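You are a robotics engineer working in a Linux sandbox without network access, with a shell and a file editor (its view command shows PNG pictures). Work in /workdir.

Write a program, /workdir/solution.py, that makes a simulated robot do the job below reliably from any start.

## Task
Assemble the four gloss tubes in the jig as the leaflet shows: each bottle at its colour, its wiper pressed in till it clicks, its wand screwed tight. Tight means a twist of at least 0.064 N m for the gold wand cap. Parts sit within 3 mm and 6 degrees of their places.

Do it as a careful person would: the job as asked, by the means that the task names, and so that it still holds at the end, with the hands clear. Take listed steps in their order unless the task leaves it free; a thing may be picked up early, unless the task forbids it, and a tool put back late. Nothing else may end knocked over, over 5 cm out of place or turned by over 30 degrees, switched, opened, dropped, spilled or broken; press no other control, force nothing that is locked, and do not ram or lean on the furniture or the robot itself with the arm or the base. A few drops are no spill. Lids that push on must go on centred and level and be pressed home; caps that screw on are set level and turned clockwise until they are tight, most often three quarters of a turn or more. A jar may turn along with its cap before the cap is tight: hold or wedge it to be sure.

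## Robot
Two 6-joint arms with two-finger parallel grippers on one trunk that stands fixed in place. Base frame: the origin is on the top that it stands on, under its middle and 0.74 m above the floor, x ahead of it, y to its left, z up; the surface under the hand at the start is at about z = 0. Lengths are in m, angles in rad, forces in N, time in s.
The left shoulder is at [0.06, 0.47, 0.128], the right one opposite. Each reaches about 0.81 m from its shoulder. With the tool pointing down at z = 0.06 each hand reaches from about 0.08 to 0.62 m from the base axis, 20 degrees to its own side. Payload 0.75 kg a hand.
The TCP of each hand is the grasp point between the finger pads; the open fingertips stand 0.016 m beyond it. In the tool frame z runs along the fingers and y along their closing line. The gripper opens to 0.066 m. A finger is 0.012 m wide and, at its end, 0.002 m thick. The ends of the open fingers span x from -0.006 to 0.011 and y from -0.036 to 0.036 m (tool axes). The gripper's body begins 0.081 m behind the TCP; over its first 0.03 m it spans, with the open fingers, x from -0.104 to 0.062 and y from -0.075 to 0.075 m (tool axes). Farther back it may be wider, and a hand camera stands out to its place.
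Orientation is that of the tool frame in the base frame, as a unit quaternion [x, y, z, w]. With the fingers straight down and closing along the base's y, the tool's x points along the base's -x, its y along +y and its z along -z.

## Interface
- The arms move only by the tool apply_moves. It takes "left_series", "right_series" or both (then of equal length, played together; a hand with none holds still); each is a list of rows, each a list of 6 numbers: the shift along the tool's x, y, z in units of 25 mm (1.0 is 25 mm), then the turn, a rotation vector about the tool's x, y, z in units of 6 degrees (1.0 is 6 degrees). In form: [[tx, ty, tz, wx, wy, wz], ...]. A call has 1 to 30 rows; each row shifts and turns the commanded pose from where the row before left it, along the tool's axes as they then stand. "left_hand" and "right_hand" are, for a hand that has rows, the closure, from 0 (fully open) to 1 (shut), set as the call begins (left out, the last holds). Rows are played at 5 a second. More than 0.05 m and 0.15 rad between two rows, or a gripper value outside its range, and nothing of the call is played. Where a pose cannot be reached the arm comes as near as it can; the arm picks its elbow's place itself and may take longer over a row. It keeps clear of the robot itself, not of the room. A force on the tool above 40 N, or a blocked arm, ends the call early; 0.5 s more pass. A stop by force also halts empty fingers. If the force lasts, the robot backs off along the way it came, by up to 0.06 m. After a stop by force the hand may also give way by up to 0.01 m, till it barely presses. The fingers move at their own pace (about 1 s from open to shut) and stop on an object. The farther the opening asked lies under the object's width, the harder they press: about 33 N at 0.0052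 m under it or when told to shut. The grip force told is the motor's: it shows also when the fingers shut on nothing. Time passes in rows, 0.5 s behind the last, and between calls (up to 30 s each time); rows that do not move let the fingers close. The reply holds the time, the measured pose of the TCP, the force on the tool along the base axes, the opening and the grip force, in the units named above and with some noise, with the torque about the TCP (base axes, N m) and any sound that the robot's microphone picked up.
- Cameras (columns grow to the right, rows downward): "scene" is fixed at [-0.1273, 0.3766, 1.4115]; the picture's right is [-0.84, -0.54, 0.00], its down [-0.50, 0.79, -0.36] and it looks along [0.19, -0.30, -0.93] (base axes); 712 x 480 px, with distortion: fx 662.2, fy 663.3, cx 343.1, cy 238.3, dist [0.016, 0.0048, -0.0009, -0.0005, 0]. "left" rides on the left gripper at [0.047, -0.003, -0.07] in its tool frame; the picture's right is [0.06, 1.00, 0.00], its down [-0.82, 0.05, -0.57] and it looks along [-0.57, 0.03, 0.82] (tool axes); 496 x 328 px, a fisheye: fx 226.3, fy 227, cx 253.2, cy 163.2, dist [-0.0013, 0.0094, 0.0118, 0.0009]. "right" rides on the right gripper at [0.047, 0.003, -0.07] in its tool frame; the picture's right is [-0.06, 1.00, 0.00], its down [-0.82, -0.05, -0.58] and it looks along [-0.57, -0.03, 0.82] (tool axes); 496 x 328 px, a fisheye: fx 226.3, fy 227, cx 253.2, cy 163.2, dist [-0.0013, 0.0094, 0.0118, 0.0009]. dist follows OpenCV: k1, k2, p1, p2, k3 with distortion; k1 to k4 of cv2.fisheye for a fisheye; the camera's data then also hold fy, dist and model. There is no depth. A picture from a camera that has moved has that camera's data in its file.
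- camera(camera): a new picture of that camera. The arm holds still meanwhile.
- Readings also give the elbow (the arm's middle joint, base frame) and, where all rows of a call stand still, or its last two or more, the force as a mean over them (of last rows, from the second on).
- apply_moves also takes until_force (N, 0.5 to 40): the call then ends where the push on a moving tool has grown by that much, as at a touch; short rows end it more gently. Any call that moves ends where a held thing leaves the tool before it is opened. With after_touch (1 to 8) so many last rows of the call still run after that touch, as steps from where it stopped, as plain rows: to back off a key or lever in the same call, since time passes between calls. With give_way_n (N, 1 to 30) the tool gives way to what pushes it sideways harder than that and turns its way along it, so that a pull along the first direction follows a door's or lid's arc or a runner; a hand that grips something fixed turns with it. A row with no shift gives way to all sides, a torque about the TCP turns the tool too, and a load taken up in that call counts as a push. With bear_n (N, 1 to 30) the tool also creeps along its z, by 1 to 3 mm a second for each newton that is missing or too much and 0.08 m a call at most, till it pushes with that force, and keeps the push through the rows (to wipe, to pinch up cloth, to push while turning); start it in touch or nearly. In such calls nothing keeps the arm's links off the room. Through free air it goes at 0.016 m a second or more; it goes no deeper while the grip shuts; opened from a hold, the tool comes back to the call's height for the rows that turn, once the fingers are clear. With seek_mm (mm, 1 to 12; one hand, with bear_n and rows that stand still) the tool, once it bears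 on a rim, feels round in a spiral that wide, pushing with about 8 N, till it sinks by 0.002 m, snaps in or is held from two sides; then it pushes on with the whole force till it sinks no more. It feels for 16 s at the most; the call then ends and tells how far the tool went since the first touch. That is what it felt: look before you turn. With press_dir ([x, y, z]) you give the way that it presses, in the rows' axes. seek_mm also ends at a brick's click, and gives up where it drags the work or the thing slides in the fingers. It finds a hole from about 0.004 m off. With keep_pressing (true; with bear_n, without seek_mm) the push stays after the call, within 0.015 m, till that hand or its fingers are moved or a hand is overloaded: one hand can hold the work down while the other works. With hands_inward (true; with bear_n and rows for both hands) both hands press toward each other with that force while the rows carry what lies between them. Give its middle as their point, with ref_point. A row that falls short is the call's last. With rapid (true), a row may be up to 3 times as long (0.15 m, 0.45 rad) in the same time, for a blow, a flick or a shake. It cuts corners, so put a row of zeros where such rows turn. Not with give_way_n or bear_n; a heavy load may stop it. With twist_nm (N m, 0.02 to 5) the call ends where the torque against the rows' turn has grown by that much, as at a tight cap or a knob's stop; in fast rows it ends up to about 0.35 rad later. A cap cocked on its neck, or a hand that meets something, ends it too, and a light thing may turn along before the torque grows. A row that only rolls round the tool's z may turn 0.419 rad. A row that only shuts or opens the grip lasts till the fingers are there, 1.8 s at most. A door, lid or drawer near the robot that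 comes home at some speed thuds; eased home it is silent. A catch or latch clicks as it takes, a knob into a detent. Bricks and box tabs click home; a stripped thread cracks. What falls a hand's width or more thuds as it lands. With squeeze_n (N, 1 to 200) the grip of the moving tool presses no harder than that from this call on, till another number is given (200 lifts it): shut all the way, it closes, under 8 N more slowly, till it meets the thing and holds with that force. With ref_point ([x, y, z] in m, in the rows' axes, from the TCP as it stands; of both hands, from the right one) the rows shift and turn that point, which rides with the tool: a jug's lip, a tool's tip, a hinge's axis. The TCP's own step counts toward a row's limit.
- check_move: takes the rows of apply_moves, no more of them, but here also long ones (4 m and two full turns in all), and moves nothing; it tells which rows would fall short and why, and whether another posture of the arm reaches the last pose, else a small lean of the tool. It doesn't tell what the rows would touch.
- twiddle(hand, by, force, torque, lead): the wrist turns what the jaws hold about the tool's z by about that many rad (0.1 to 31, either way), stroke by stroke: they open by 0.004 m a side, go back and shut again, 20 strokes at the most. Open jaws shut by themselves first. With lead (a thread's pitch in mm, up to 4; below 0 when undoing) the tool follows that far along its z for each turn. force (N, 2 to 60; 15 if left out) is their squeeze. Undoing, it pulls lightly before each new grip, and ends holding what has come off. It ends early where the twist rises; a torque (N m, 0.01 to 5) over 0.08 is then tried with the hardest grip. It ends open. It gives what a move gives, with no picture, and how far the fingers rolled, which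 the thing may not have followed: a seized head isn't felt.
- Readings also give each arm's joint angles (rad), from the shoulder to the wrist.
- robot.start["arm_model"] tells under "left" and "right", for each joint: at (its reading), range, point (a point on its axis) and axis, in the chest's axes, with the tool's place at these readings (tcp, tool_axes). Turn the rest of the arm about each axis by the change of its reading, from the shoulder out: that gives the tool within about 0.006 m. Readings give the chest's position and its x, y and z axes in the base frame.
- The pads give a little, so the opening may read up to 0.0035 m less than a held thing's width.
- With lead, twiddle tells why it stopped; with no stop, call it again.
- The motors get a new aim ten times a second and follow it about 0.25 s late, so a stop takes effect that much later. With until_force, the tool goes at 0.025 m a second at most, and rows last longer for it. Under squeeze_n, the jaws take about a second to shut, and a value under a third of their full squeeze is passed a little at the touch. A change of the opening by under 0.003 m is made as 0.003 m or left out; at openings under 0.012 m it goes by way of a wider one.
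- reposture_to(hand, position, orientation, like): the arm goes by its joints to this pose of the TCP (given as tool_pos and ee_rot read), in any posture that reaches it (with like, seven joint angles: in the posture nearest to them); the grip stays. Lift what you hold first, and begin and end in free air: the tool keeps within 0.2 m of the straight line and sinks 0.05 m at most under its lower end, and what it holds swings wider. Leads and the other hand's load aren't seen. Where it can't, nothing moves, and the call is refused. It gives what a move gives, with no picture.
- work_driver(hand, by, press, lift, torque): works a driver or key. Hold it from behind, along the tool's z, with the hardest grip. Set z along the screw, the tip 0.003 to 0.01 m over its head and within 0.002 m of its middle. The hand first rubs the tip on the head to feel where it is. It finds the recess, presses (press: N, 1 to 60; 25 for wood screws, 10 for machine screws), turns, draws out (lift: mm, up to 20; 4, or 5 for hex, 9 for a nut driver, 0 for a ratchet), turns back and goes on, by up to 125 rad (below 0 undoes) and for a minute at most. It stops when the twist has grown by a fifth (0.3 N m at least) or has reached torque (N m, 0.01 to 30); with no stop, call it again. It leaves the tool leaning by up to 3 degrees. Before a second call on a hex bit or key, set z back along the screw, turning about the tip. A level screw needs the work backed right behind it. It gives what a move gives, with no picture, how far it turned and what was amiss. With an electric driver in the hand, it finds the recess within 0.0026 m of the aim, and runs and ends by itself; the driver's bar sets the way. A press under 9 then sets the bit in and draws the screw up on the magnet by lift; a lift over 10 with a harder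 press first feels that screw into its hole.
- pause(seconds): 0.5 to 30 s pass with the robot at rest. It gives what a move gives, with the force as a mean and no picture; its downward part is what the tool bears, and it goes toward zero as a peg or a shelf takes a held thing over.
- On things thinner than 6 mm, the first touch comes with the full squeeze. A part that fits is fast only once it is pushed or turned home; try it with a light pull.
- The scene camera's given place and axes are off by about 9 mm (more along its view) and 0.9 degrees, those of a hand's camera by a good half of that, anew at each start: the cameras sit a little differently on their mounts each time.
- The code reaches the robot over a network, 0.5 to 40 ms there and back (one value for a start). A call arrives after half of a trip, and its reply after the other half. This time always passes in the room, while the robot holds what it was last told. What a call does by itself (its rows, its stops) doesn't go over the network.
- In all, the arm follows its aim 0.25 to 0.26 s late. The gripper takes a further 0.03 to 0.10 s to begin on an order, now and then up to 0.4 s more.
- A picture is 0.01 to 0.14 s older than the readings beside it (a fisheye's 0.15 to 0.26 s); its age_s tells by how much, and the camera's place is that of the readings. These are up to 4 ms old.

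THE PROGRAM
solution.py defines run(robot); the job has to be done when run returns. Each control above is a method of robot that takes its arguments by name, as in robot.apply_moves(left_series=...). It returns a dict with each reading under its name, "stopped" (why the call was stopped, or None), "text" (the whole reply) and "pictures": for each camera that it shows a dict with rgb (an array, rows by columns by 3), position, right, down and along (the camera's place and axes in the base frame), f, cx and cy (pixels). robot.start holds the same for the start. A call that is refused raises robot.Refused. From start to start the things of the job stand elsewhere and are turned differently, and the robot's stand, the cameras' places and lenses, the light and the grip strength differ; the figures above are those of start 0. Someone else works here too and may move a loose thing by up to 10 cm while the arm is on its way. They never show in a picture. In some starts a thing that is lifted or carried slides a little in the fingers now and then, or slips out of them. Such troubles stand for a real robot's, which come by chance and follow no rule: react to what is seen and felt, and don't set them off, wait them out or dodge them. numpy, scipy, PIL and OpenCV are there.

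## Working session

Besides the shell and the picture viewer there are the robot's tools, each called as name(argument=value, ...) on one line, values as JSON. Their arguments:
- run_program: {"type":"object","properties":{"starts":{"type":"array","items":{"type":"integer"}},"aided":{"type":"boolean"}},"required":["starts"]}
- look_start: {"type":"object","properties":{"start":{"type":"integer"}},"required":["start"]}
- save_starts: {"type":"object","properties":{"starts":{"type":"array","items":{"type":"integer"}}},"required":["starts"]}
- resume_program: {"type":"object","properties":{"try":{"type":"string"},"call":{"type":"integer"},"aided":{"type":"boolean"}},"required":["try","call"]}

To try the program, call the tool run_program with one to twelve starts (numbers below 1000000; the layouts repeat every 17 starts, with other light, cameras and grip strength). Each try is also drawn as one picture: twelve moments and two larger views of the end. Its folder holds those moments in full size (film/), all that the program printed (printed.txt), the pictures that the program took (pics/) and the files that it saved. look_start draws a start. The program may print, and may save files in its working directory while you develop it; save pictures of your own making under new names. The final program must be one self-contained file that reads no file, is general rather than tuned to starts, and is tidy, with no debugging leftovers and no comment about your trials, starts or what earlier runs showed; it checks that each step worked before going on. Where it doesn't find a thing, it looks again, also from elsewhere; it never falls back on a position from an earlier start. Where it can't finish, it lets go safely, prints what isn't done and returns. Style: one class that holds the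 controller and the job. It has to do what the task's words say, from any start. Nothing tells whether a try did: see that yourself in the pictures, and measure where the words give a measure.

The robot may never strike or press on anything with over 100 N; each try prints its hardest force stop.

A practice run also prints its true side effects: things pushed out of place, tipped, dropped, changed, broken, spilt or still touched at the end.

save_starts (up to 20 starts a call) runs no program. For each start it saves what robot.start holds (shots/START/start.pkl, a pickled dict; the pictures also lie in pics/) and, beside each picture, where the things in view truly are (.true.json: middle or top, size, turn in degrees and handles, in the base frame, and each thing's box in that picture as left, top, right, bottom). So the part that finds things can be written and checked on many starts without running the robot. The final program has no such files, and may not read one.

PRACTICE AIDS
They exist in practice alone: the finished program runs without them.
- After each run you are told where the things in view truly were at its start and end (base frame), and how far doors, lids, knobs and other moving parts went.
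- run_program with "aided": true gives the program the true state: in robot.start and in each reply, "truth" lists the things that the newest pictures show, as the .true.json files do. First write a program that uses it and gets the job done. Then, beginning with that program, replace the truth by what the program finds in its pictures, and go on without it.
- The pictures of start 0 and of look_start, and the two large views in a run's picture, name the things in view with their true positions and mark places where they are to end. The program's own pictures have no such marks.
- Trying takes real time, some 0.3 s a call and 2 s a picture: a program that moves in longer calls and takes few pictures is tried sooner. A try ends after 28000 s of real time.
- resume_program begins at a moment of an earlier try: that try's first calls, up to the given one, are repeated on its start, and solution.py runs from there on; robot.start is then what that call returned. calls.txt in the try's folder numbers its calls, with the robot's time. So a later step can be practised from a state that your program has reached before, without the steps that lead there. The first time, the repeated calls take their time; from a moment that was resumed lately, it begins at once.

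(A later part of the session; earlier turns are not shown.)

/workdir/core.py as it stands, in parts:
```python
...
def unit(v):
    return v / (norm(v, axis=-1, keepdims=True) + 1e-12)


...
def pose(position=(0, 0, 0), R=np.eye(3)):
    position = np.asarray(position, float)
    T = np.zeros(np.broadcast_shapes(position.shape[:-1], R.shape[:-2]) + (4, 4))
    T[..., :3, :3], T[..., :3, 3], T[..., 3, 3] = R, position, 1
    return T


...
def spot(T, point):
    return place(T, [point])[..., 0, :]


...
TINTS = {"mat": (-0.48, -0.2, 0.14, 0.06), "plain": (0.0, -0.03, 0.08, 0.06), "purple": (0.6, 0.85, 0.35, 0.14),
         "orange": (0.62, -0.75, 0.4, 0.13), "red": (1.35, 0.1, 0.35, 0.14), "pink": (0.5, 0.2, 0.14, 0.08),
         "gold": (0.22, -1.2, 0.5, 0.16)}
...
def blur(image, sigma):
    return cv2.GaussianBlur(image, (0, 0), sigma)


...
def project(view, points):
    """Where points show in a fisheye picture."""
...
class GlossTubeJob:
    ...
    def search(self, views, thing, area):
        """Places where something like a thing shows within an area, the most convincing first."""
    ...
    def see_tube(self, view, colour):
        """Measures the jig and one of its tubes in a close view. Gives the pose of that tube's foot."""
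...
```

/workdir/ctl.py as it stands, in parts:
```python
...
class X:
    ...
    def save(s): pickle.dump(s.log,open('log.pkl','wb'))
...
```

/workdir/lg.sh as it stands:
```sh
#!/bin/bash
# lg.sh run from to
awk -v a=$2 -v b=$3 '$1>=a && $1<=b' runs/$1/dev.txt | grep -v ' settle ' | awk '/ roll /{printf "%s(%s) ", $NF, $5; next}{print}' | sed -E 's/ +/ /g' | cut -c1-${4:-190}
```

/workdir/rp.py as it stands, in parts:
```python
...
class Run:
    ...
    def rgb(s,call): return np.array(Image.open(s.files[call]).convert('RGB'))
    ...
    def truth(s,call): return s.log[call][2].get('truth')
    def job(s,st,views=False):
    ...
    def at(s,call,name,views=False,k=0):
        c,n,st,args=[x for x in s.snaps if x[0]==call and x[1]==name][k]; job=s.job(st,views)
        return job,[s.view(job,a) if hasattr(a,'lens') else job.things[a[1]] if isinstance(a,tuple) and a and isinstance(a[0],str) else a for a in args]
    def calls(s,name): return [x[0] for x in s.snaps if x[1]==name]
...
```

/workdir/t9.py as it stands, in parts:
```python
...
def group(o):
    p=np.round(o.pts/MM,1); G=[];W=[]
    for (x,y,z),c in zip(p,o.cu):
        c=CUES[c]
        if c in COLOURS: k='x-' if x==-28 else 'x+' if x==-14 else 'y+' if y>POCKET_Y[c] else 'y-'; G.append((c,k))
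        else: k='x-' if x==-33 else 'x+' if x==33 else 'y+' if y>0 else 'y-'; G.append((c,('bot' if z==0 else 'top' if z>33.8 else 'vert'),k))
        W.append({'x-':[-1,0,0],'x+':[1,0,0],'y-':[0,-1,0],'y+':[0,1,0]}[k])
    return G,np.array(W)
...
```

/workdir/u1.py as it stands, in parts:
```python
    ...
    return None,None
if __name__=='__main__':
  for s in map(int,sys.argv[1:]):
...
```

```bash
cd /workdir && ./lg.sh 015_start8 635 680 230; echo; ./lg.sh 015_start12 648 690 230
```

```text
 635 779 175 push True [ 0.1 -0.7 -0.7] F [-1. 0.3 2. ]
 636 780 175 push True [-0.4 -1.4 -0.1] F [0.3 0. 2.8]
 637 782 175 push True [-0.4 -0.8 0.4] F [0. 0.1 2.3]
 638 782 175 push True [-0.7 -1.1 1. ] F [0. 0.8 2.3]
 639 783 175 push True [-0.6 -0.7 -1.1] F [-2.1 0. 4.5]
 641 785 175 fingers 29 -> 29.0 
 644 787 177 see_tube orange err [-5.2 -0.4 -0. ] tilt 0/0 yaw 0.0 sh 0.77/279 last 0.69/110 n10
 644 787 177 seated orange 4 True sh 0.70/80 last 0.70/80 n1
 644 787 177 advance red
 644 787 177 fetch wand
 644 787 182 take wand@[ 340. -316. 11.] right a114 h-34 o13 lean24 side0 c5.6
 647 798 182 see_again wand True err [-6.6 -0.5 -0.7] tilt 89/90 sh 0.67/160 last 0.54/145 n9
 650 800 183 see_again wand True err [-4.1 -0.1 -5.8] tilt 89/90 sh 0.60/160 last 0.60/160 n9
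 652 802 183 push True [-4. -3.5 -8.5] F [-7.2 -3.3 22.6]
 652 802 183 !! take the fingers met something beside the wand shares 
 652 802 183 !! fetch the fingers met something beside the wand shares 
 652 802 183 !! advance the fingers met something beside the wand shares 
 652 802 183 recover
 653 804 183 advance red
 653 804 183 fetch wand
 653 804 188 take wand@[ 343. -314. 5.] right a61 h23 o36 lean28 side-0 c5.7
 656 812 188 see_again wand True err [-11.5 0.5 -4.5] tilt 91/90 sh 0.76/133 last 0.53/123 n9
 657 814 188 fingers 29 -> 29.0 
 658 815 188 # stopped in row 4 (right hand): the force on the tool passed its limit at 50 N (the readings are from after the stop); the commanded pose is now the measured one ['stopped in row 4 (right hand): the force on the tool
 658 815 188 !! take the right arm was stopped shares 
 658 815 188 !! fetch the right arm was stopped shares 
 658 815 188 !! advance the right arm was stopped shares 
 658 815 188 recover
 659 816 188 advance red
 659 816 188 fetch wand
 659 816 195 take wand@[347. 107. 11.] left a66 h-34 o13 lean24 side0 c5.0
 663 831 195 see_again wand True err [-5.5 -0.3 0.1] tilt 89/88 sh 0.86/64 last 0.76/66 n9
 666 835 197 see_again wand True err [-3.4 -0.2 -2.7] tilt 89/88 sh 0.88/103 last 0.88/103 n9
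 672 840 197 push True [-0.8 2.3 -0.3] F [ 0.1 -1.2 2.6]
 676 843 197 fingers 0 -> 4.6 
 677 844 197 put_down left
 680 850 198 see_in_hand wand slid [-0.6 0.1 -5.5] [ 0.1 -1.8 0.3] | err [-3.3 -3.1 3.8] tilt 91/90 w4.6 sh 0.81/67 last 0.81/67 n64

 648 798 190 see_in_hand wand slid [-1.8 0.1 -0.4] [ 0.1 -0.9 0.3] | err [-2.5 1.6 -0.3] tilt 1/0 w20.7 sh 0.72/114 last 0.69/113 n64
 648 798 191 see_tube red err [-2.2 1.6 -0.2] tilt 0/0 yaw 0.3 sh 0.70/169 last 0.56/110 n10
 648 798 191 lower right
 650 802 191 push True [ 1. -0.3 0.3] F [-1.4 1. 2.9]
 651 803 191 push True [1.1 0.5 1.1] F [0. 1.8 2.1]
 652 804 191 push True [1.6 0.6 0.5] F [-0.1 0.9 2. ]
 653 805 191 push True [2.6 0.2 0.3] F [-0.6 1.1 2.2]
 654 806 191 push True [-1.9 1.1 -0.1] F [-1.8 0.4 2.1]
 655 807 191 push True [ 0.4 0.4 -0.8] F [ 0.7 -0.5 3.7]
 657 809 191 fingers 29 -> 28.8 
 660 811 193 see_tube red err [-2.3 1.4 -1.1] tilt 0/0 yaw 0.3 sh 0.85/172 last 0.78/111 n10
 660 811 193 seated red 4 True sh 0.84/80 last 0.84/80 n1
 660 811 193 advance pink
 660 811 193 fetch wand
 660 811 225 take wand@[ 358. -286. 11.] right a90 h-10 o13 lean30 side-30 c8.5
 664 850 226 see_again wand True err [-0.3 1.5 -1.8] tilt 86/90 sh 0.96/139 last 0.96/139 n9
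 665 853 226 # stopped in row 4 (right hand): the force on the tool passed its limit at 55 N (the readings are from after the stop); the commanded pose is now the measured one ['stopped in row 4 (right hand): the force on the tool
 665 853 226 !! take the right arm was stopped shares 
 665 853 226 !! fetch the right arm was stopped shares 
 665 853 226 !! advance the right arm was stopped shares 
 665 853 226 recover
 666 854 226 advance pink
 666 854 226 fetch wand
 666 854 256 take wand@[ 359. -285. 11.] right a90 h-10 o13 lean30 side-30 c10.2
 669 886 256 see_again wand True err [-0.6 1.7 -3. ] tilt 85/90 sh 0.92/119 last 0.92/119 n9
 673 890 257 see_again wand True err [-1.1 1.7 -3.1] tilt 83/90 sh 0.88/87 last 0.84/84 n9
 677 893 257 push True [-0.8 0.8 -3. ] F [ 0.9 -0.3 2.9]
 680 896 257 fingers 0 -> 4.2 
 681 897 257 put_down right
 684 902 258 see_in_hand wand slid [ 0.5 0.5 -4.8] [ 0.2 -10.6 -0.7] | err [0.4 1.1 2.6] tilt 102/99 w4.2 sh 0.63/110 last 0.62/109 n64
 687 906 258 push True [-2. 1.1 -2.5] F [-0.5 -1.3 11.1]
 689 909 258 fingers 13 -> 13.2 
 690 910 258 fetch wand
 690 910 261 take wand@[ 112. -160. 11.] right a61 h16 o29 lean29 side0 c2.7
```

```bash
cd /workdir && cat > y1.py <<'E'
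from rp import *
import sys
for name,call in (('015_start8',658),('015_start12',665)):
    R=Run(name)
    for c in range(call-3,call+2):
        n,kw,r,_=R.log[c]
        if n!='camera': print(c,n,{k:(len(v) if isinstance(v,list) else v) for k,v in kw.items()},r['right_tool_pos'],r['right_ee_rot'],r['right_ft_force'],r['right_moment'],r['right_joint angles'],r['right_grip_width'])
    print(R.log[call][2]['text'][:400])
    c=max(i for i in R.files if i<call); print(c,R.files[c])
    for t in R.truth(c): print('  ',t['name'],np.round(np.array(t['centre'])*1e3),t.get('yaw'),t.get('size'))
E
OMP_NUM_THREADS=1 python y1.py
```

```text
655 pause {'seconds': 0.5} [0.3573, -0.314, 0.0975] [0.973, -0.021, -0.231, -0.006] [-6.3, -1.2, -1.3] [-0.02, -0.16, -0.03] [0.374, 0.286, 0.0, 1.707, 0.185, 1.58, -2.765] 0.0359
657 apply_moves {'right_series': 1, 'right_hand': 0.5606060606060606} [0.3575, -0.3139, 0.0969] [0.972, -0.02, -0.234, -0.007] [-5.8, -2.2, -1.2] [-0.01, -0.21, -0.02] [0.372, 0.291, 0.0, 1.703, 0.188, 1.583, -2.77] 0.029
658 apply_moves {'right_series': 4} [0.3555, -0.3138, 0.0783] [0.972, -0.02, -0.234, -0.022] [1.0, -0.8, 5.4] [0.14, -0.05, -0.02] [0.361, 0.307, 0.0, 1.749, 0.211, 1.515, -2.798] 0.0285
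659 apply_moves {'right_series': 3} [0.357, -0.3136, 0.1404] [0.972, -0.02, -0.231, -0.021] [0.1, -0.9, -3.6] [0.04, -0.19, 0.0] [0.361, 0.232, 0.0, 1.637, 0.208, 1.695, -2.756] 0.029
t: 815.4
left_tool_pos: [0.2667, 0.3614, 0.2426]
left_ee_rot: [0.245, 0.969, -0.004, 0.004]
left_ft_force: [1.3, -0.6, 1.7]
left_moment: [0.05, 0.12, -0.04]
left_grip_width: 0.038
left_gripper_force: 0.1
left_joint angles: [0.478, -0.419, 0.0, 1.937, 0.005, 1.616, -0.017]
left_elbow: [0.0001, 0.5009, 0.4261]
right_tool_pos: [0.3555, -0.3138, 0.0783]
right_ee_rot: [0.972, -0.02, -0.234, -0.022]
rig
656 /workdir/runs/015_start8/pics/704_right.png
   capping jig [268.  73.  17.] -90.0 [0.24, 0.066, 0.034]
   pink gloss bottle [276. 160.  47.] -90.0 [0.024, 0.024, 0.073]
   red gloss bottle [276. 102.  47.] -90.0 [0.024, 0.024, 0.073]
   orange gloss bottle [276.  44.  47.] -90.0 [0.024, 0.024, 0.073]
   purple gloss bottle [276. -14.  47.] -90.0 [0.024, 0.024, 0.073]
   neck wiper [276. -14.  78.] 179.0 [0.016, 0.016, 0.012]
   gold wand cap [276.  44.  67.] -53.0 [0.022, 0.022, 0.087]
   neck wiper [276. 102.  78.] 136.0 [0.016, 0.016, 0.012]
   gold wand cap [ 319. -312.   11.] 87.0 [0.022, 0.022, 0.087]
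   neck wiper [276.  44.  78.] 44.0 [0.016, 0.016, 0.012]
   gold wand cap [379. 115.  10.] 17.0 [0.022, 0.022, 0.087]
   neck wiper [276. 160.  78.] 93.0 [0.016, 0.016, 0.012]
   gold wand cap [276. -14.  67.] 152.0 [0.022, 0.022, 0.087]
   black air hose [ 443. -295.    4.] None None
   black hose plug [ 421. -407.    7.] 0.0 [0.014, 0.014, 0.04]
   wand rack [ 290. -196.   34.] -89.0 [0.21, 0.115, 0.068]
662 apply_moves {'right_series': 8, 'right_hand': 0.803030303030303} [0.359, -0.3208, 0.1075] [0.725, 0.636, -0.181, -0.193] [-6.1, -0.6, -0.5] [-0.01, -0.14, 0.0] [0.333, 0.307, 0.0, 1.663, 0.216, 1.663, 2.0] 0.0126
663 pause {'seconds': 0.5} [0.3592, -0.3208, 0.1076] [0.725, 0.636, -0.181, -0.193] [-5.7, -2.3, -0.9] [0.06, -0.19, 0.04] [0.333, 0.307, 0.0, 1.662, 0.216, 1.663, 2.0] 0.0126
665 apply_moves {'right_series': 4} [0.3611, -0.321, 0.0796] [0.726, 0.636, -0.151, -0.212] [-2.3, 0.0, 0.3] [0.04, -0.1, -0.01] [0.305, 0.328, 0.0, 1.73, 0.262, 1.546, 1.939] 0.0132
666 apply_moves {'right_series': 4} [0.359, -0.3226, 0.1432] [0.727, 0.638, -0.152, -0.205] [0.7, -0.7, -2.4] [0.02, -0.11, -0.01] [0.309, 0.239, 0.0, 1.632, 0.253, 1.723, 1.991] 0.0162
t: 852.6
left_tool_pos: [0.2649, 0.3609, 0.2413]
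left_ee_rot: [0.247, 0.969, -0.01, 0.004]
left_ft_force: [0.4, -0.2, -0.2]
left_moment: [-0.01, 0.02, -0.01]
left_grip_width: 0.0288
left_gripper_force: 0.0
left_joint angles: [0.475, -0.426, 0.0, 1.946, 0.017, 1.611, -0.024]
left_elbow: [-0.0019, 0.5021, 0.4259]
right_tool_pos: [0.3611, -0.321, 0.0796]
right_ee_rot: [0.726, 0.636, -0.151, -0.212]
r
664 /workdir/runs/015_start12/pics/713_right.png
   capping jig [268.  23.  17.] -90.0 [0.24, 0.066, 0.034]
   pink gloss bottle [276. 110.  47.] -180.0 [0.024, 0.024, 0.073]
   red gloss bottle [276.  52.  47.] -90.0 [0.024, 0.024, 0.073]
   orange gloss bottle [276.  -6.  47.] 90.0 [0.024, 0.024, 0.073]
   purple gloss bottle [276. -64.  47.] -180.0 [0.024, 0.024, 0.073]
   neck wiper [276.  -6.  78.] 87.0 [0.016, 0.016, 0.012]
   gold wand cap [276.  52.  67.] 98.0 [0.022, 0.022, 0.087]
   neck wiper [276. 110.  78.] 142.0 [0.016, 0.016, 0.012]
   gold wand cap [ 356. -314.   11.] -6.0 [0.022, 0.022, 0.087]
   neck wiper [276.  52.  78.] -86.0 [0.016, 0.016, 0.012]
   gold wand cap [276.  -6.  67.] -135.0 [0.022, 0.022, 0.087]
   gold wand cap [276. -64.  67.] 172.0 [0.022, 0.022, 0.087]
   wand rack [ 288. -248.   34.] -90.0 [0.21, 0.115, 0.068]
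   black air hose [ 443. -345.    4.] None None
   black hose plug [ 421. -457.    7.] 0.0 [0.014, 0.014, 0.04]
   black air hose [ 528. -345.    4.] None None
```

```bash
cd /workdir && cat > y2.py <<'E'
from rp import *
R=Run('015_start8'); a=R.rgb(656); R2=Run('015_start12'); b=R2.rgb(664)
Image.fromarray(np.hstack([a,b])).resize((1488,492),Image.LANCZOS).save('viz/y2.png')
print(R.log[658][2]['text'][400:]); 
print(R2.log[665][2]['text'][-500:]); 
E
OMP_NUM_THREADS=1 python y2.py; ls runs/015_start8 runs/015_start8/film | head -40
```

```text
ht_ft_force: [1.0, -0.8, 5.4]
right_moment: [0.14, -0.05, -0.02]
right_grip_width: 0.0285
right_gripper_force: 0.0
right_joint angles: [0.361, 0.307, 0.0, 1.749, 0.211, 1.515, -2.798]
right_elbow: [0.198, -0.418, 0.396]
right joints allow a turn about the tool's z of: [5.76, -0.175]
chest position: [-0.0001, -0.0, 0.1281]
chest axes: [[1.0, 0.0, 0.0001], [0.0, 1.0, -0.0001], [-0.0001, 0.0001, 1.0]]
stops so far: 1, the hardest at 50 N
stopped in row 4 (right hand): the force on the tool passed its limit at 50 N (the readings are from after the stop); the commanded pose is now the measured one
132
right_gripper_force: 1.3
right_joint angles: [0.305, 0.328, 0.0, 1.73, 0.262, 1.546, 1.939]
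right_elbow: [0.206, -0.424, 0.3931]
right joints allow a turn about the tool's z of: [1.047, -4.887]
chest position: [-0.0001, 0.0002, 0.128]
chest axes: [[1.0, 0.0, 0.0], [0.0, 1.0, 0.0], [0.0, 0.0, 1.0]]
stops so far: 1, the hardest at 55 N
stopped in row 4 (right hand): the force on the tool passed its limit at 55 N (the readings are from after the stop); the commanded pose is now the measured one
runs/015_start8:
calls.txt
dev.txt
film
film.png
log.pkl
pics
printed.txt
snaps.pkl
solution.py

runs/015_start8/film:
00_0s.png
01_39s.png
02_81s.png
03_157s.png
04_217s.png
05_299s.png
06_458s.png
07_651s.png
08_854s.png
09_999s.png
10_1167s.png
11_1357s.png
```

View /workdir/viz/y2.png

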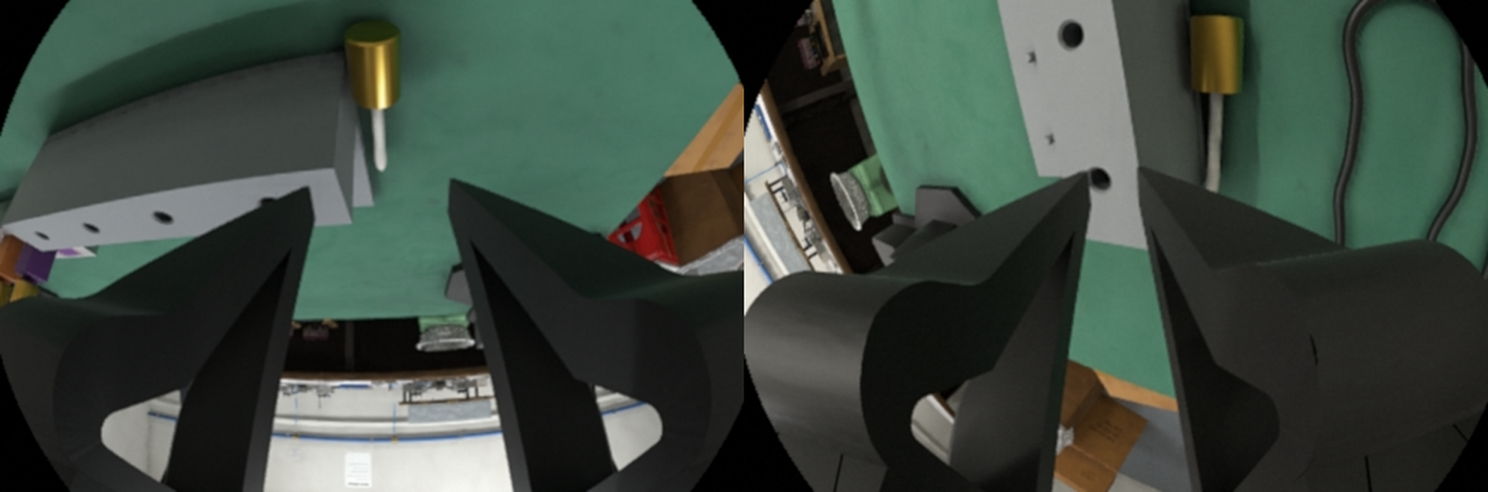

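```bash
cd /workdir && ./lg.sh 015_start4 540 610 200 | grep -v "see_again\|take_stock"; echo; ./lg.sh 015_start3 295 335 200; ./lg.sh 015_start3 490 530 200
```

```text
 551 681 148 take wiper@[ 163. -306. 6.] right a30 h12 o32 lean30 side0 c1.5
 560 695 148 push True [-0.3 -2.4 -0.8] F [ 0.4 -0.4 2.9]
 563 698 148 fingers 0 -> 14.1 
 567 705 149 see_in_hand wiper slid [ 0.2 0. -0.1] [0. 0. 0.] | err [-3.1 2.7 -0.8] tilt 1/2 w14.1 
 567 705 149 see_tube red err [-1.9 3. -0.6] tilt 0/0 yaw 1.0 sh 0.73/162 last 0.00/6 n10
 572 710 149 see_in_hand wiper slid [ 0.2 0. -0.1] [0. 0. 0.] | err [-3.5 2.9 -0.5] tilt 0/2 w14.1 
 572 710 150 see_tube red err [-1.4 2.3 -0. ] tilt 0/0 yaw 1.1 sh 0.70/186 last 0.08/20 n10
 572 710 150 lower right
 574 712 150 push True [-1.5 -0.6 -2.9] F [0.7 5.4 9.7]
 575 713 150 push True [-1.3 -1.1 -6.1] F [-0.6 7. 14.2]
 577 715 150 fingers 32 -> 31.8 
 580 717 151 see_tube red err [-1.8 2.2 -0.1] tilt 0/0 yaw 1.0 sh 0.64/273 last 0.40/110 n10
 580 717 151 seated red 2 False sh 0.29/47 last 0.29/47 n1
 580 717 151 straighten red
 584 728 152 see_tube red err [-3.2 3.5 -0.3] tilt 0/0 yaw 1.4 sh 0.64/590 last 0.49/121 n10
 584 728 152 seated red 2 True sh 0.59/56 last 0.59/56 n1
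 587 730 153 see_tube red err [-2.9 3.5 -0.2] tilt 0/0 yaw 1.3 sh 0.63/565 last 0.51/121 n10
 591 736 153 fingers 15 -> 15.5 
 592 737 153 fingers 40 -> 39.6 
 598 746 153 fingers 15 -> 18.1 
 599 747 153 fingers 40 -> 40.3 
 603 750 154 see_tube red err [-2. 4. 0.7] tilt 0/0 yaw 0.2 sh 0.58/524 last 0.25/122 n10
 603 750 154 seated red 2 False sh 0.20/44 last 0.20/44 n1
 603 750 154 advance pink
 603 750 154 fetch wiper
 603 750 154 look_everywhere

 296 386 96 fingers 0 -> 14.8 
 300 391 96 see_in_hand wiper slid [0.7 0. 0.1] [0. 0. 0.] | err [ 2.4 -1.7 0.4] tilt 1/4 w14.8 
 300 391 97 see_tube purple err [ 1.9 -1.4 -0.2] tilt 0/0 yaw 0.1 sh 0.72/550 last 0.56/108 n10
 303 394 97 see_in_hand wiper slid [0.7 0. 0.1] [0. 0. 0.] | err [ 2.3 -2.5 -0.1] tilt 0/4 w14.8 
 303 394 98 see_tube purple err [ 2.4 -1.9 -0.2] tilt 0/0 yaw 0.0 sh 0.73/497 last 0.43/77 n10
 303 394 98 SHALLOW 0.4265719883200334
 307 398 98 push True [-0.1 -1.1 -0.9] F [1. 1. 6.3]
 309 399 98 fingers 25 -> 24.9 
 312 401 99 see_tube purple err [ 2.4 -1.7 -0.1] tilt 0/0 yaw -0.2 sh 0.67/557 last 0.24/121 n10
 312 401 99 seated purple 2 False sh 0.22/43 last 0.22/43 n1
 312 401 99 straighten purple
 315 404 100 see_tube purple err [ 2.3 -1.6 -0.2] tilt 0/0 yaw -0.1 sh 0.62/559 last 0.25/121 n10
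 315 404 100 seated purple 2 False sh 0.22/50 last 0.22/50 n1
 318 407 100 see_tube purple err [ 2.4 -1.7 -0.3] tilt 0/0 yaw 0.1 sh 0.65/551 last 0.26/121 n10
 329 417 100 fingers 15 -> 14.8 
 330 418 100 fingers 40 -> 39.7 
 490 611 134 see_tube purple err [ 2.4 -1.6 -0.4] tilt 0/0 yaw -0.2 sh 0.68/312 last 0.36/115 n10
 490 611 134 seated purple 2 False sh 0.32/38 last 0.32/38 n1
 494 615 135 see_tube purple err [ 2.3 -1.7 -0.3] tilt 0/0 yaw -0.2 sh 0.65/298 last 0.36/113 n10
 494 615 135 straighten purple
 497 618 136 see_tube purple err [ 2.1 -1.5 -0.2] tilt 0/0 yaw -0.3 sh 0.66/306 last 0.36/114 n10
 497 618 136 seated purple 2 False sh 0.23/45 last 0.23/45 n1
 503 624 137 see_tube purple err [ 2.4 -1.7 -0.3] tilt 0/0 yaw -0.1 sh 0.65/291 last 0.37/113 n10
 514 634 137 fingers 15 -> 16.5 
 515 635 137 fingers 40 -> 39.5 
 525 647 138 fingers 15 -> 14.6 
 526 648 138 fingers 40 -> 39.5 
 530 651 138 see_tube purple err [ 2. -1.7 -0.8] tilt 0/0 yaw -0.2 sh 0.60/268 last 0.25/116 n10
 530 651 139 seated purple 2 False sh 0.25/23 last 0.25/23 n1
 530 651 139 !! press the purple tube's wiper sat askew shares 
 530 651 139 !! advance the purple tube's wiper sat askew shares 
 530 651 139 recover
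 530 651 139 advance purple
 530 651 139 press purple
```

```bash
cd /workdir && cat > y3.py <<'E'
from rp import *
import sys
def crops(name,colour,lo,hi):
    R=Run(name); out=[]
    for c in sorted(set(R.calls('see_tube'))):
        if lo<=c<=hi:
            job,(v,col)=R.at(c,'see_tube')
            if col!=colour: continue
            foot=job.see_tube(v,col); p=spot(foot,[0,0,.075])
            u=np.round(project(v,p)).astype(int); r=int(np.clip(226*.018/norm(p-v.pose[:3,3]),20,60))
            im=np.pad(v.lens['rgb'],((80,80),(80,80),(0,0)))[u[1]+80-r:u[1]+80+r,u[0]+80-r:u[0]+80+r]
            im=cv2.resize(im,(240,240),interpolation=cv2.INTER_CUBIC)
            b=[t for t in R.truth(c) if colour in t['name']]
            W=[t for t in R.truth(c) if 'wiper' in t['name'] and b and norm((np.array(t['centre'])-b[0]['centre'])[:2])<.02]
            s='%d '%c+(' '.join('%.0f'%x for x in (np.array(W[0]['centre'])-b[0]['centre'])*1e3)+' t%.0f'%W[0]['tilt'] if W else '')
            cv2.putText(im,s,(3,14),0,.5,(255,255,0),1); out.append(im)
    return out
if __name__=='__main__':
    rows=[crops('015_start4','red',560,610),crops('015_start3','purple',300,340)[:6],crops('015_start3','purple',490,605)[::2][:6],crops('015_start4','orange',380,430)[:6]]
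    W=6*240
    Image.fromarray(np.vstack([np.pad(np.hstack(r[:6]),((0,0),(0,W-240*len(r[:6])),(0,0))) for r in rows])).save('viz/y3.png')
E
OMP_NUM_THREADS=1 python y3.py
```

```text
(no output)
```

View /workdir/viz/y3.png

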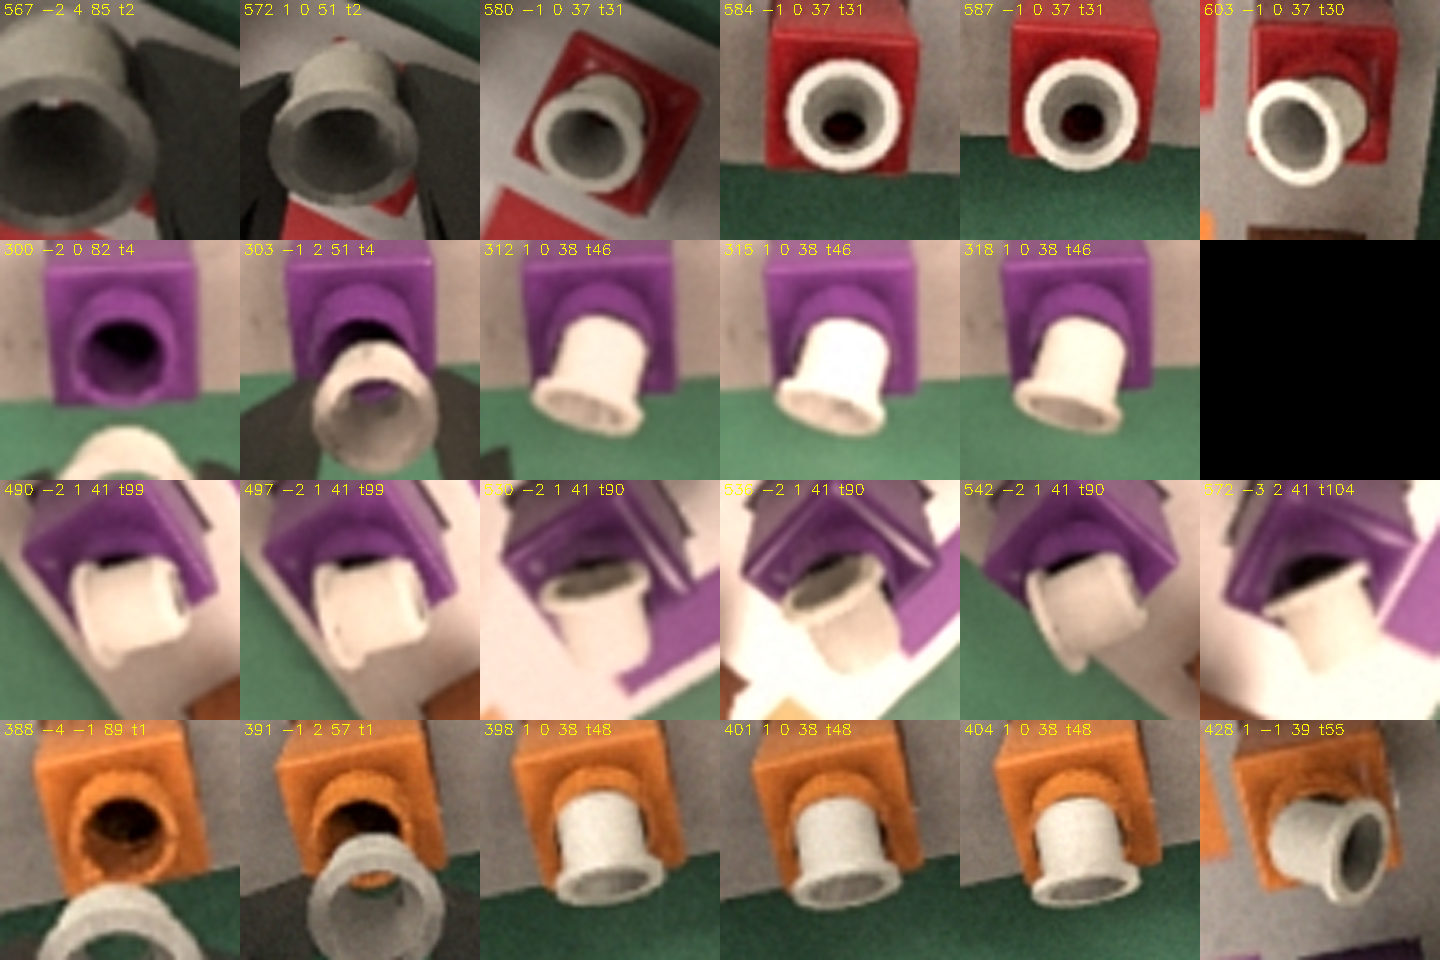

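```bash
cd /workdir && cat > y4.py <<'E'
import glob,re
for f in sorted(glob.glob('runs/01[345]_start*/dev.txt')):
    L=open(f).read().split('\n'); take=None; hand=None; tube=None
    out=[]
    for i,l in enumerate(L):
        if ' take wiper' in l: take=re.search(r'(left|right) a\d+',l).group(0)
        if 'see_in_hand wiper' in l: hand=[float(x) for x in re.search(r'err \[([^\]]*)\]',l).group(1).split()]; tilt=re.search(r'tilt (\S+)',l).group(1)
        if 'see_tube' in l and 'err' in l: tube=[float(x) for x in re.search(r'err \[([^\]]*)\]',l).group(1).split()]
        if ' lower ' in l and any('see_in_hand wiper' in x for x in L[i-3:i]):
            P=[];res=''
            for x in L[i+1:i+45]:
                if 'push' in x:
                    a=re.findall(r'\[([^\]]*)\]',x); m=[float(v) for v in a[0].split()]; F=[float(v) for v in a[1].split()]; P.append('%.1f,%.1f,%.1f/%.0f'%(*m,F[2]))
                if 'seated' in x: res=re.search(r'(True|False) sh (\S+)',x).group(0); break
                if '!!' in x: res='!!'; break
            out.append('%s %s t%s rel %.1f %.1f %.1f | %s | %s'%(L[i].split()[0],take,tilt,*[h-t for h,t in zip(hand,tube)],' '.join(P),res))
    print(f.split('/')[1]); print('\n'.join('   '+o for o in out))
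E
python y4.py | cut -c1-150
```

```text
013_start1

013_start10
Traceback (most recent call last):
  File "/workdir/y4.py", line 14, in <module>
    if 'seated' in x: res=re.search(r'(True|False) sh (\S+)',x).group(0); break
                          ^^^^^^^^^^^^^^^^^^^^^^^^^^^^^^^^^^^^^^^^^^^
AttributeError: 'NoneType' object has no attribute 'group'
```

```bash
cd /workdir && sed -i "s/res=re.search(r'(True|False) sh (\\\\S+)',x).group(0)/res=' '.join(x.split()[6:9])/" y4.py && python y4.py | cut -c1-150; grep -h -A8 " lower " runs/014_start2/dev.txt | sed -n 40,60p | cut -c1-120; ls runs
```

```text
013_start1

013_start10

013_start12
   254 right a0 t0/1 rel 0.0 0.0 1.4 | -0.2,-0.4,1.0/9 -0.3,-0.7,-0.2/10 | True
   277 right a0 t0/0 rel -0.5 0.3 1.9 | -0.2,-0.8,0.4/7 -0.4,-1.0,-2.9/12 | True
   308 right a15 t1/1 rel 0.5 0.6 0.1 | -0.8,0.0,0.9/3 -0.5,-1.0,-2.1/13 | True
   341 right a30 t1/2 rel 0.6 0.8 2.1 | -0.1,-2.3,1.3/7 0.4,-2.0,-2.4/3 | True
013_start13
   242 right a0 t0/1 rel 0.4 0.4 -0.3 | -0.6,-0.0,-0.1/2 -0.9,-1.6,-2.4/12 | True
   265 right a0 t0/2 rel 0.2 0.9 0.3 | -0.8,-0.2,1.3/3 -0.8,-1.7,-1.7/14 | True
   289 right a15 t0/0 rel 0.3 -0.7 0.5 | 0.1,-1.0,-3.2/7 -1.9,0.1,-3.4/8 | True
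   315 right a30 t0/1 rel 0.7 0.7 0.3 | -0.2,-0.2,-0.1/6 -1.0,-0.6,-2.9/10 | True
013_start14

013_start16

013_start2

013_start4

013_start5
   240 right a0 t0/1 rel -0.9 -0.6 0.5 | -0.7,0.8,0.0/3 -1.2,-0.8,-2.9/8 | True
   271 right a0 t0/1 rel 0.6 0.8 -0.8 | 0.4,0.6,0.3/4 0.1,-0.6,-2.5/7 | True
   301 right a15 t1/2 rel -0.3 0.7 0.4 | 0.4,-1.0,-0.2/5 0.2,-1.6,-4.2/9 | True
   361 right a15 t0/1 rel -0.2 -0.7 0.5 | -0.3,0.5,1.1/1 -0.8,-0.0,-2.6/9 | True
013_start6

013_start7

013_start8

014_start1
   230 right a0 t1/1 rel 0.3 0.2 -1.0 | -0.6,-0.7,0.1/5 -1.0,-1.1,-3.8/12 | True
   254 right a15 t1/1 rel 0.1 0.5 0.3 | -1.1,-0.5,-0.7/3 -1.0,-0.9,-3.9/15 | True
   287 right a30 t0/1 rel 0.1 0.5 -1.1 | 0.2,-1.1,-0.6/2 -0.3,-1.9,-4.3/8 | True
   317 right a30 t0/0 rel 0.6 0.9 0.5 | -0.3,-0.6,-0.2/5 -0.4,-1.3,-4.5/3 | True
014_start10
   255 right a0 t1/1 rel 0.4 0.4 0.8 | -1.0,-0.1,0.3/7 -1.2,-1.1,-3.4/9 | True
   284 right a0 t0/0 rel 0.6 -0.1 0.0 | 0.3,-0.3,0.3/3 -0.4,-0.4,-2.0/12 | True
   317 right a15 t0/1 rel 1.0 0.3 0.6 | -0.8,-0.4,1.0/5 -1.3,-1.5,-2.7/13 | True
   348 right a30 t1/1 rel 0.8 0.6 -2.0 | 0.1,-0.4,1.6/4 -0.1,-1.3,-2.5/8 | True
014_start14
   235 right a0 t0/0 rel 0.3 -0.6 -0.2 | 0.7,0.8,1.5/1 0.2,-0.3,-2.1/4 | True
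   268 right a0 t0/1 rel -0.6 -0.2 0.2 | -0.4,0.5,-0.1/8 -0.4,0.1,-4.0/16 | True
   299 right a15 t1/1 rel 0.7 -1.3 1.2 | -0.7,0.3,-1.3/4 -0.8,-0.2,-5.2/7 | True
   330 right a30 t0/1 rel 0.7 0.4 -1.3 | -0.3,1.4,-0.3/3 -0.4,1.4,-4.1/5 | True
014_start16
   222 right a0 t0/0 rel -0.4 0.2 -1.9 | -0.1,-0.2,-0.3/2 -0.6,-0.7,-2.0/7 | True
   250 right a15 t1/0 rel -0.3 -0.4 0.8 | -0.2,-0.2,0.5/4 -0.7,-1.1,-2.3/10 | True
   275 right a30 t0/0 rel -0.1 0.0 -0.1 | -0.7,-0.3,-0.4/7 -0.7,0.2,-4.0/5 | True
   308 right a30 t0/3 rel -0.2 -1.3 5.2 | -1.4,-0.3,-1.9/4 -1.5,-0.8,-5.7/12 -0.6,-1.8,-8.1/4 -1.4,-0.3,-1.7/6 -1.7,-1.5,-5.7/12 -1.7,-0.7,-3.3/2 -1.6
   377 left a0 t0/1 rel -0.4 -1.1 1.1 | -0.1,0.2,0.1/4 -0.8,1.3,-2.9/11 | True
014_start2
   247 right a0 t1/1 rel 0.1 -0.2 1.5 | 0.0,-0.1,-0.2/3 -0.2,-0.6,-3.8/13 | True
   278 right a15 t0/1 rel 0.1 -1.1 -1.2 | 0.2,-0.2,0.2/5 -0.6,-1.7,-3.4/10 | True
   306 right a30 t0/0 rel 0.6 -0.6 -0.7 | -0.1,-0.6,-0.8/4 -0.6,-1.7,-4.2/10 | True
   336 right a30 t1/1 rel 0.1 0.9 0.4 | 1.2,-0.5,-1.2/5 0.0,-1.2,-5.1/6 | True
014_start4
   236 right a0 t1/1 rel 0.8 0.1 -0.5 | -1.5,0.0,0.4/0 -1.4,-1.1,-2.0/4 | True
   272 left a0 t1/0 rel 1.2 0.7 -6.7 | 0.6,0.6,-1.9/2 0.4,1.5,-2.0/9 | True
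   301 right a30 t0/0 rel 0.7 1.3 -3.1 | 0.7,-0.4,1.6/3 -0.1,-0.9,-1.6/1 | True
   339 right a30 t0/0 rel -0.1 1.7 -3.6 | -1.0,0.4,-1.0/6 -1.2,-0.7,-3.1/9 | True
   522 right a62 t1/0 rel -1.4 0.1 17.3 | -1.4,-0.4,-6.5/5 0.1,-1.6,-6.0/8 0.2,-1.5,-6.4/6 1.2,-2.3,-6.1/7 1.0,-1.9,-6.5/8 0.4,-0.9,-6.1/6 0.8,-1.6,-6
014_start6
   256 right a0 t1/3 rel 0.5 0.5 -1.0 | -1.0,-0.6,0.8/2 -1.2,-1.2,-2.8/9 | True
   281 right a15 t1/1 rel -0.3 -0.4 -0.7 | 0.8,-0.5,-0.2/5 -0.9,-1.5,-3.3/13 | True
   305 right a30 t1/1 rel -0.6 0.1 -0.8 | 0.4,-0.3,-1.5/5 0.2,-2.3,-5.0/11 | True
   339 left a15 t0/1 rel -0.7 -0.1 0.0 | 1.3,0.1,1.0/6 0.1,1.8,-2.5/11 | True
014_start7
   231 right a0 t0/1 rel -0.1 -0.7 1.6 | 0.5,0.1,-0.8/6 -0.1,-0.6,-4.5/16 | True
   276 right a0 t1/0 rel -0.2 0.2 1.7 | 0.1,-0.3,-0.9/2 -0.2,-0.7,-3.9/4 | True
   317 right a30 t1/1 rel 0.0 1.0 -1.1 | 0.9,-0.4,0.1/4 -0.0,-0.8,-3.3/6 | True
   347 right a15 t1/1 rel 0.9 -0.3 -0.6 | -0.8,0.6,0.7/2 -1.1,0.3,-3.1/4 | True
014_start8
   243 right a0 t1/1 rel 0.6 0.0 0.8 | -0.7,-0.6,-0.6/4 -0.5,-1.9,-4.5/12 | True
   273 right a15 t0/0 rel 1.6 -0.5 0.6 | 0.3,-2.8,-4.6/7 -1.3,-2.0,-4.7/5 -1.7,0.3,-0.8/2 -0.7,-0.2,-3.0/1 | True
   317 right a30 t1/1 rel 0.9 -0.5 -0.6 | 0.6,-1.2,-1.2/3 -0.1,-1.9,-4.6/8 | True
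   346 right a50 t1/1 rel 0.7 -0.2 2.1 | 0.4,-1.0,-1.1/2 0.7,-1.0,-5.1/3 | True
014_start9
   231 right a0 t0/1 rel 0.2 0.0 0.1 | -0.4,0.7,0.8/2 -0.9,-0.7,-2.3/14 | True
   256 right a0 t0/1 rel 0.4 0.5 1.0 | -0.6,0.2,0.9/6 -0.3,0.0,-2.9/5 | True
   283 right a15 t1/1 rel 1.3 -0.1 -1.0 | 1.6,-0.8,-3.8/6 0.4,-3.4,-3.5/11 -0.6,-1.4,-3.0/7 -0.1,-2.7,-3.2/10 | True
   323 right a30 t1/1 rel 0.6 0.1 -1.3 | -1.5,-1.0,-0.7/6 -1.9,-1.9,-4.4/11 | True
015_start0
   311 right a0 t0/0 rel 0.4 0.1 0.8 | -0.4,-0.3,-0.6/2 -0.7,-0.8,-4.5/16 | True sh 0.78/50
   368 right a0 t0/0 rel -0.2 0.3 -0.3 | -0.1,-0.1,0.4/2 -0.7,-1.8,-3.7/15 | True sh 0.91/50
   429 right a50 t1/3 rel -0.2 1.2 -0.1 | -1.3,-0.5,-1.5/-0 -1.1,-1.2,-5.4/2 | True sh 0.83/50
015_start11
   264 right a0 t1/3 rel -0.7 0.3 0.2 | 0.5,-0.5,1.6/4 0.1,-1.1,-3.2/16 | True sh 0.89/50
   300 right a0 t1/0 rel 0.3 -0.5 -0.5 | -0.4,0.3,0.7/2 -1.1,-1.0,-3.8/11 | True sh 0.91/50
   351 right a30 t0/1 rel 0.1 -0.6 -0.4 | -0.5,0.3,1.0/3 -0.7,-0.9,-3.5/5 | True sh 0.85/48
015_start12
   284 right a0 t0/0 rel -0.6 0.6 0.7 | 0.7,-1.3,0.2/3 0.1,-1.8,-3.4/13 | True sh 0.91/50
   310 right a0 t0/1 rel -0.5 -0.5 -0.1 | -2.6,-0.8,-4.0/8 0.7,-1.4,-0.2/10 -0.8,-1.4,-3.2/8 | True sh 0.91/50
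   404 right a30 t0/0 rel 0.2 0.2 0.1 | -1.2,-0.6,1.1/3 -1.4,-2.4,-3.8/10 | True sh 0.78/50
015_start15
   345 right a0 t0/0 rel 0.3 -0.2 1.1 | -0.4,-0.3,-1.0/3 -1.1,-0.8,-4.3/16 | True sh 0.90/44
   374 right a0 t0/1 rel 0.5 0.3 0.3 | -0.3,-0.5,0.8/3 -0.5,-1.4,-3.1/16 | True sh 0.91/50
   401 right a30 t0/1 rel -0.7 0.4 0.7 | -1.0,-0.1,0.4/7 -0.2,-1.0,-4.0/14 | True sh 0.91/48
015_start16

015_start3
   400 right a15 t0/1 rel 0.5 0.0 0.1 | -0.0,-2.2,-8.6/2 1.0,-1.8,-4.1/8 0.7,-0.7,-0.9/2 0.1,-1.9,-2.6/6 | True sh 0.87/50
   445 right a30 t0/1 rel -0.7 0.8 0.2 | 1.5,-1.0,-2.8/1 -0.4,-1.5,-4.1/6 | True sh 0.81/48
   478 left a0 t0/1 rel 1.0 -0.5 -0.6 | 0.2,0.6,-1.4/3 -0.5,1.3,-0.9/4 | True sh 0.91/50
015_start4
   356 right a0 t0/1 rel 0.0 -0.7 1.0 | -0.3,-1.1,-1.4/1 -0.4,-1.3,-3.6/1 | True sh 0.80/50
   572 right a30 t0/2 rel -2.1 0.6 -0.5 | -1.5,-0.6,-2.9/10 -1.3,-1.1,-6.1/14 | False sh 0.29/47
015_start5
   282 right a0 t0/0 rel 0.0 0.4 0.6 | -0.7,-0.4,-0.4/3 -1.1,-1.4,-3.5/13 | True sh 0.86/39
   395 right a15 t1/1 rel -0.6 0.6 0.3 | -0.9,0.4,0.4/3 -0.8,-0.3,-2.7/15 | True sh 0.87/50
   478 right a30 t1/1 rel -1.6 -0.9 -0.5 | 1.4,1.5,0.5/3 1.2,-1.1,-4.7/3 | True sh 0.79/48
015_start8
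   323 right a15 t1/1 rel 0.2 0.6 -0.1 | -1.3,-0.1,0.3/2 -1.0,-0.5,-4.2/5 | True sh 0.87/50
   357 right a30 t0/0 rel 0.9 0.6 -0.7 | -0.2,-0.2,-0.9/4 -0.6,-1.5,-5.0/11 | True sh 0.81/48
   467 right a62 t0/2 rel 0.9 0.0 2.4 | 1.0,-0.4,-1.9/4 -0.2,-0.5,-6.0/7 | True sh 0.80/50
015_start9
   284 right a0 t0/0 rel -0.4 -0.6 1.3 | 0.2,0.9,-0.5/2 -0.3,-1.0,-4.0/10 | True sh 0.91/50
   319 right a15 t0/0 rel 0.0 0.0 1.1 | 0.1,0.7,0.0/3 -0.4,-0.9,-4.7/10 | True sh 0.91/50
   408 left a62 t0/5 rel 0.7 0.7 -0.5 | -0.2,-0.1,-0.8/3 0.0,0.4,-2.3/6 | True sh 0.91/50
--
 247  320  101    lower right
 252  325  101      settle [ 0.2 -0.1  2.4 -0.  -0.1  0.1] 
 253  326  101      push True [ 0.  -0.1 -0.2] F [-0.3  1.6  3.4]
 254  326  101      push True [-0.2 -0.6 -3.8] F [ 0.4  1.9 12.8]
 255  329  101    fingers 32 -> 31.7 
 258  331  102    see_tube purple err [ 2.4  2.  -0.9] tilt 0/0 yaw 0.5 sh 0.72/216 last 0.54/111 n10
 258  331  102    seated purple 2 True 
 258  331  102  advance orange
 258  331  102    fetch wiper
--
 278  359  109    lower right
 281  363  109      settle [ 0.1 -0.2  0.5 -0.3  0.1 -0.2] 
 282  364  109      push True [ 0.2 -0.2  0.2] F [-0.4 -1.2  4.7]
 283  364  109      push True [-0.6 -1.7 -3.4] F [ 0.6  1.8 10. ]
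 284  365  109    fingers 32 -> 32.5 
 287  367  110    see_tube orange err [ 1.3  1.8 -1. ] tilt 0/0 yaw 0.1 sh 0.67/445 last 0.57/118 n10
 287  367  110    seated orange 2 True 
 287  367  110  advance red
 287  367  110    fetch wiper
--
002_start3
003_start3
003_start7
004_start3
005_start1
005_start4
005_start8
006_start1
006_start8
007_start3
008_start3
009_start3
010_start17
010_start18
010_start19
010_start20
010_start21
010_start22
010_start23
010_start24
010_start25
011_start26
011_start27
011_start28
011_start29
011_start30
011_start31
011_start32
011_start33
012_start0
012_start3
012_start5
013_start1
013_start10
013_start12
013_start13
013_start14
013_start16
013_start2
013_start4
013_start5
013_start6
013_start7
013_start8
014_start1
014_start10
014_start14
014_start16
014_start2
014_start4
014_start6
014_start7
014_start8
014_start9
015_start0
015_start11
015_start12
015_start15
015_start16
015_start3
015_start4
015_start5
015_start8
015_start9
```

```bash
cd /workdir && cat > y5.py <<'E'
from rp import *
import core,sys
R=Run('015_start4'); R3=Run('015_start3'); R0=Run('015_start9')
def cuepics(R,c,name):
    job,a=R.at(c,name); v=a[0]
    rgb=(v.lens['rgb']*job.arms[v.hand].balance).astype('f4')
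    logs=np.log(blur(rgb,.8)+6); tint=logs[...,::2]-logs[...,1:2]
    odds={}
    for n,(red,blue,along,across) in TINTS.items():
        way,off=unit(np.array([red,blue],'f4')),tint-np.array([red,blue],'f4')
        odds[n]=(1+((off@way/along)**2+(off[...,::-1]@(way*[1,-1])/across)**2)/6)**-4
    plain=odds['plain']/(sum(odds.values())+.01); light=blur(rgb,.6).mean(2); lit=np.clip(light/15-1.5,0,1); level=1.5*np.log1p(light/20)
    g=lambda x:np.repeat(np.clip(x*255,0,255).astype('u1')[...,None],3,2)
    s=np.s_[40:260,130:380]
    return np.vstack([v.lens['rgb'][s],g(plain*lit)[s],g((plain*lit+level)/5)[s]])
Image.fromarray(np.hstack([cuepics(R,567,'see_in_hand'),cuepics(R,572,'see_in_hand'),cuepics(R,580,'see_tube'),cuepics(R3,303,'see_in_hand'),cuepics(R3,497,'see_tube'),cuepics(R0,284,'see_in_hand')])).save('viz/y5.png')
E
OMP_NUM_THREADS=1 python y5.py
```

```text
(no output)
```

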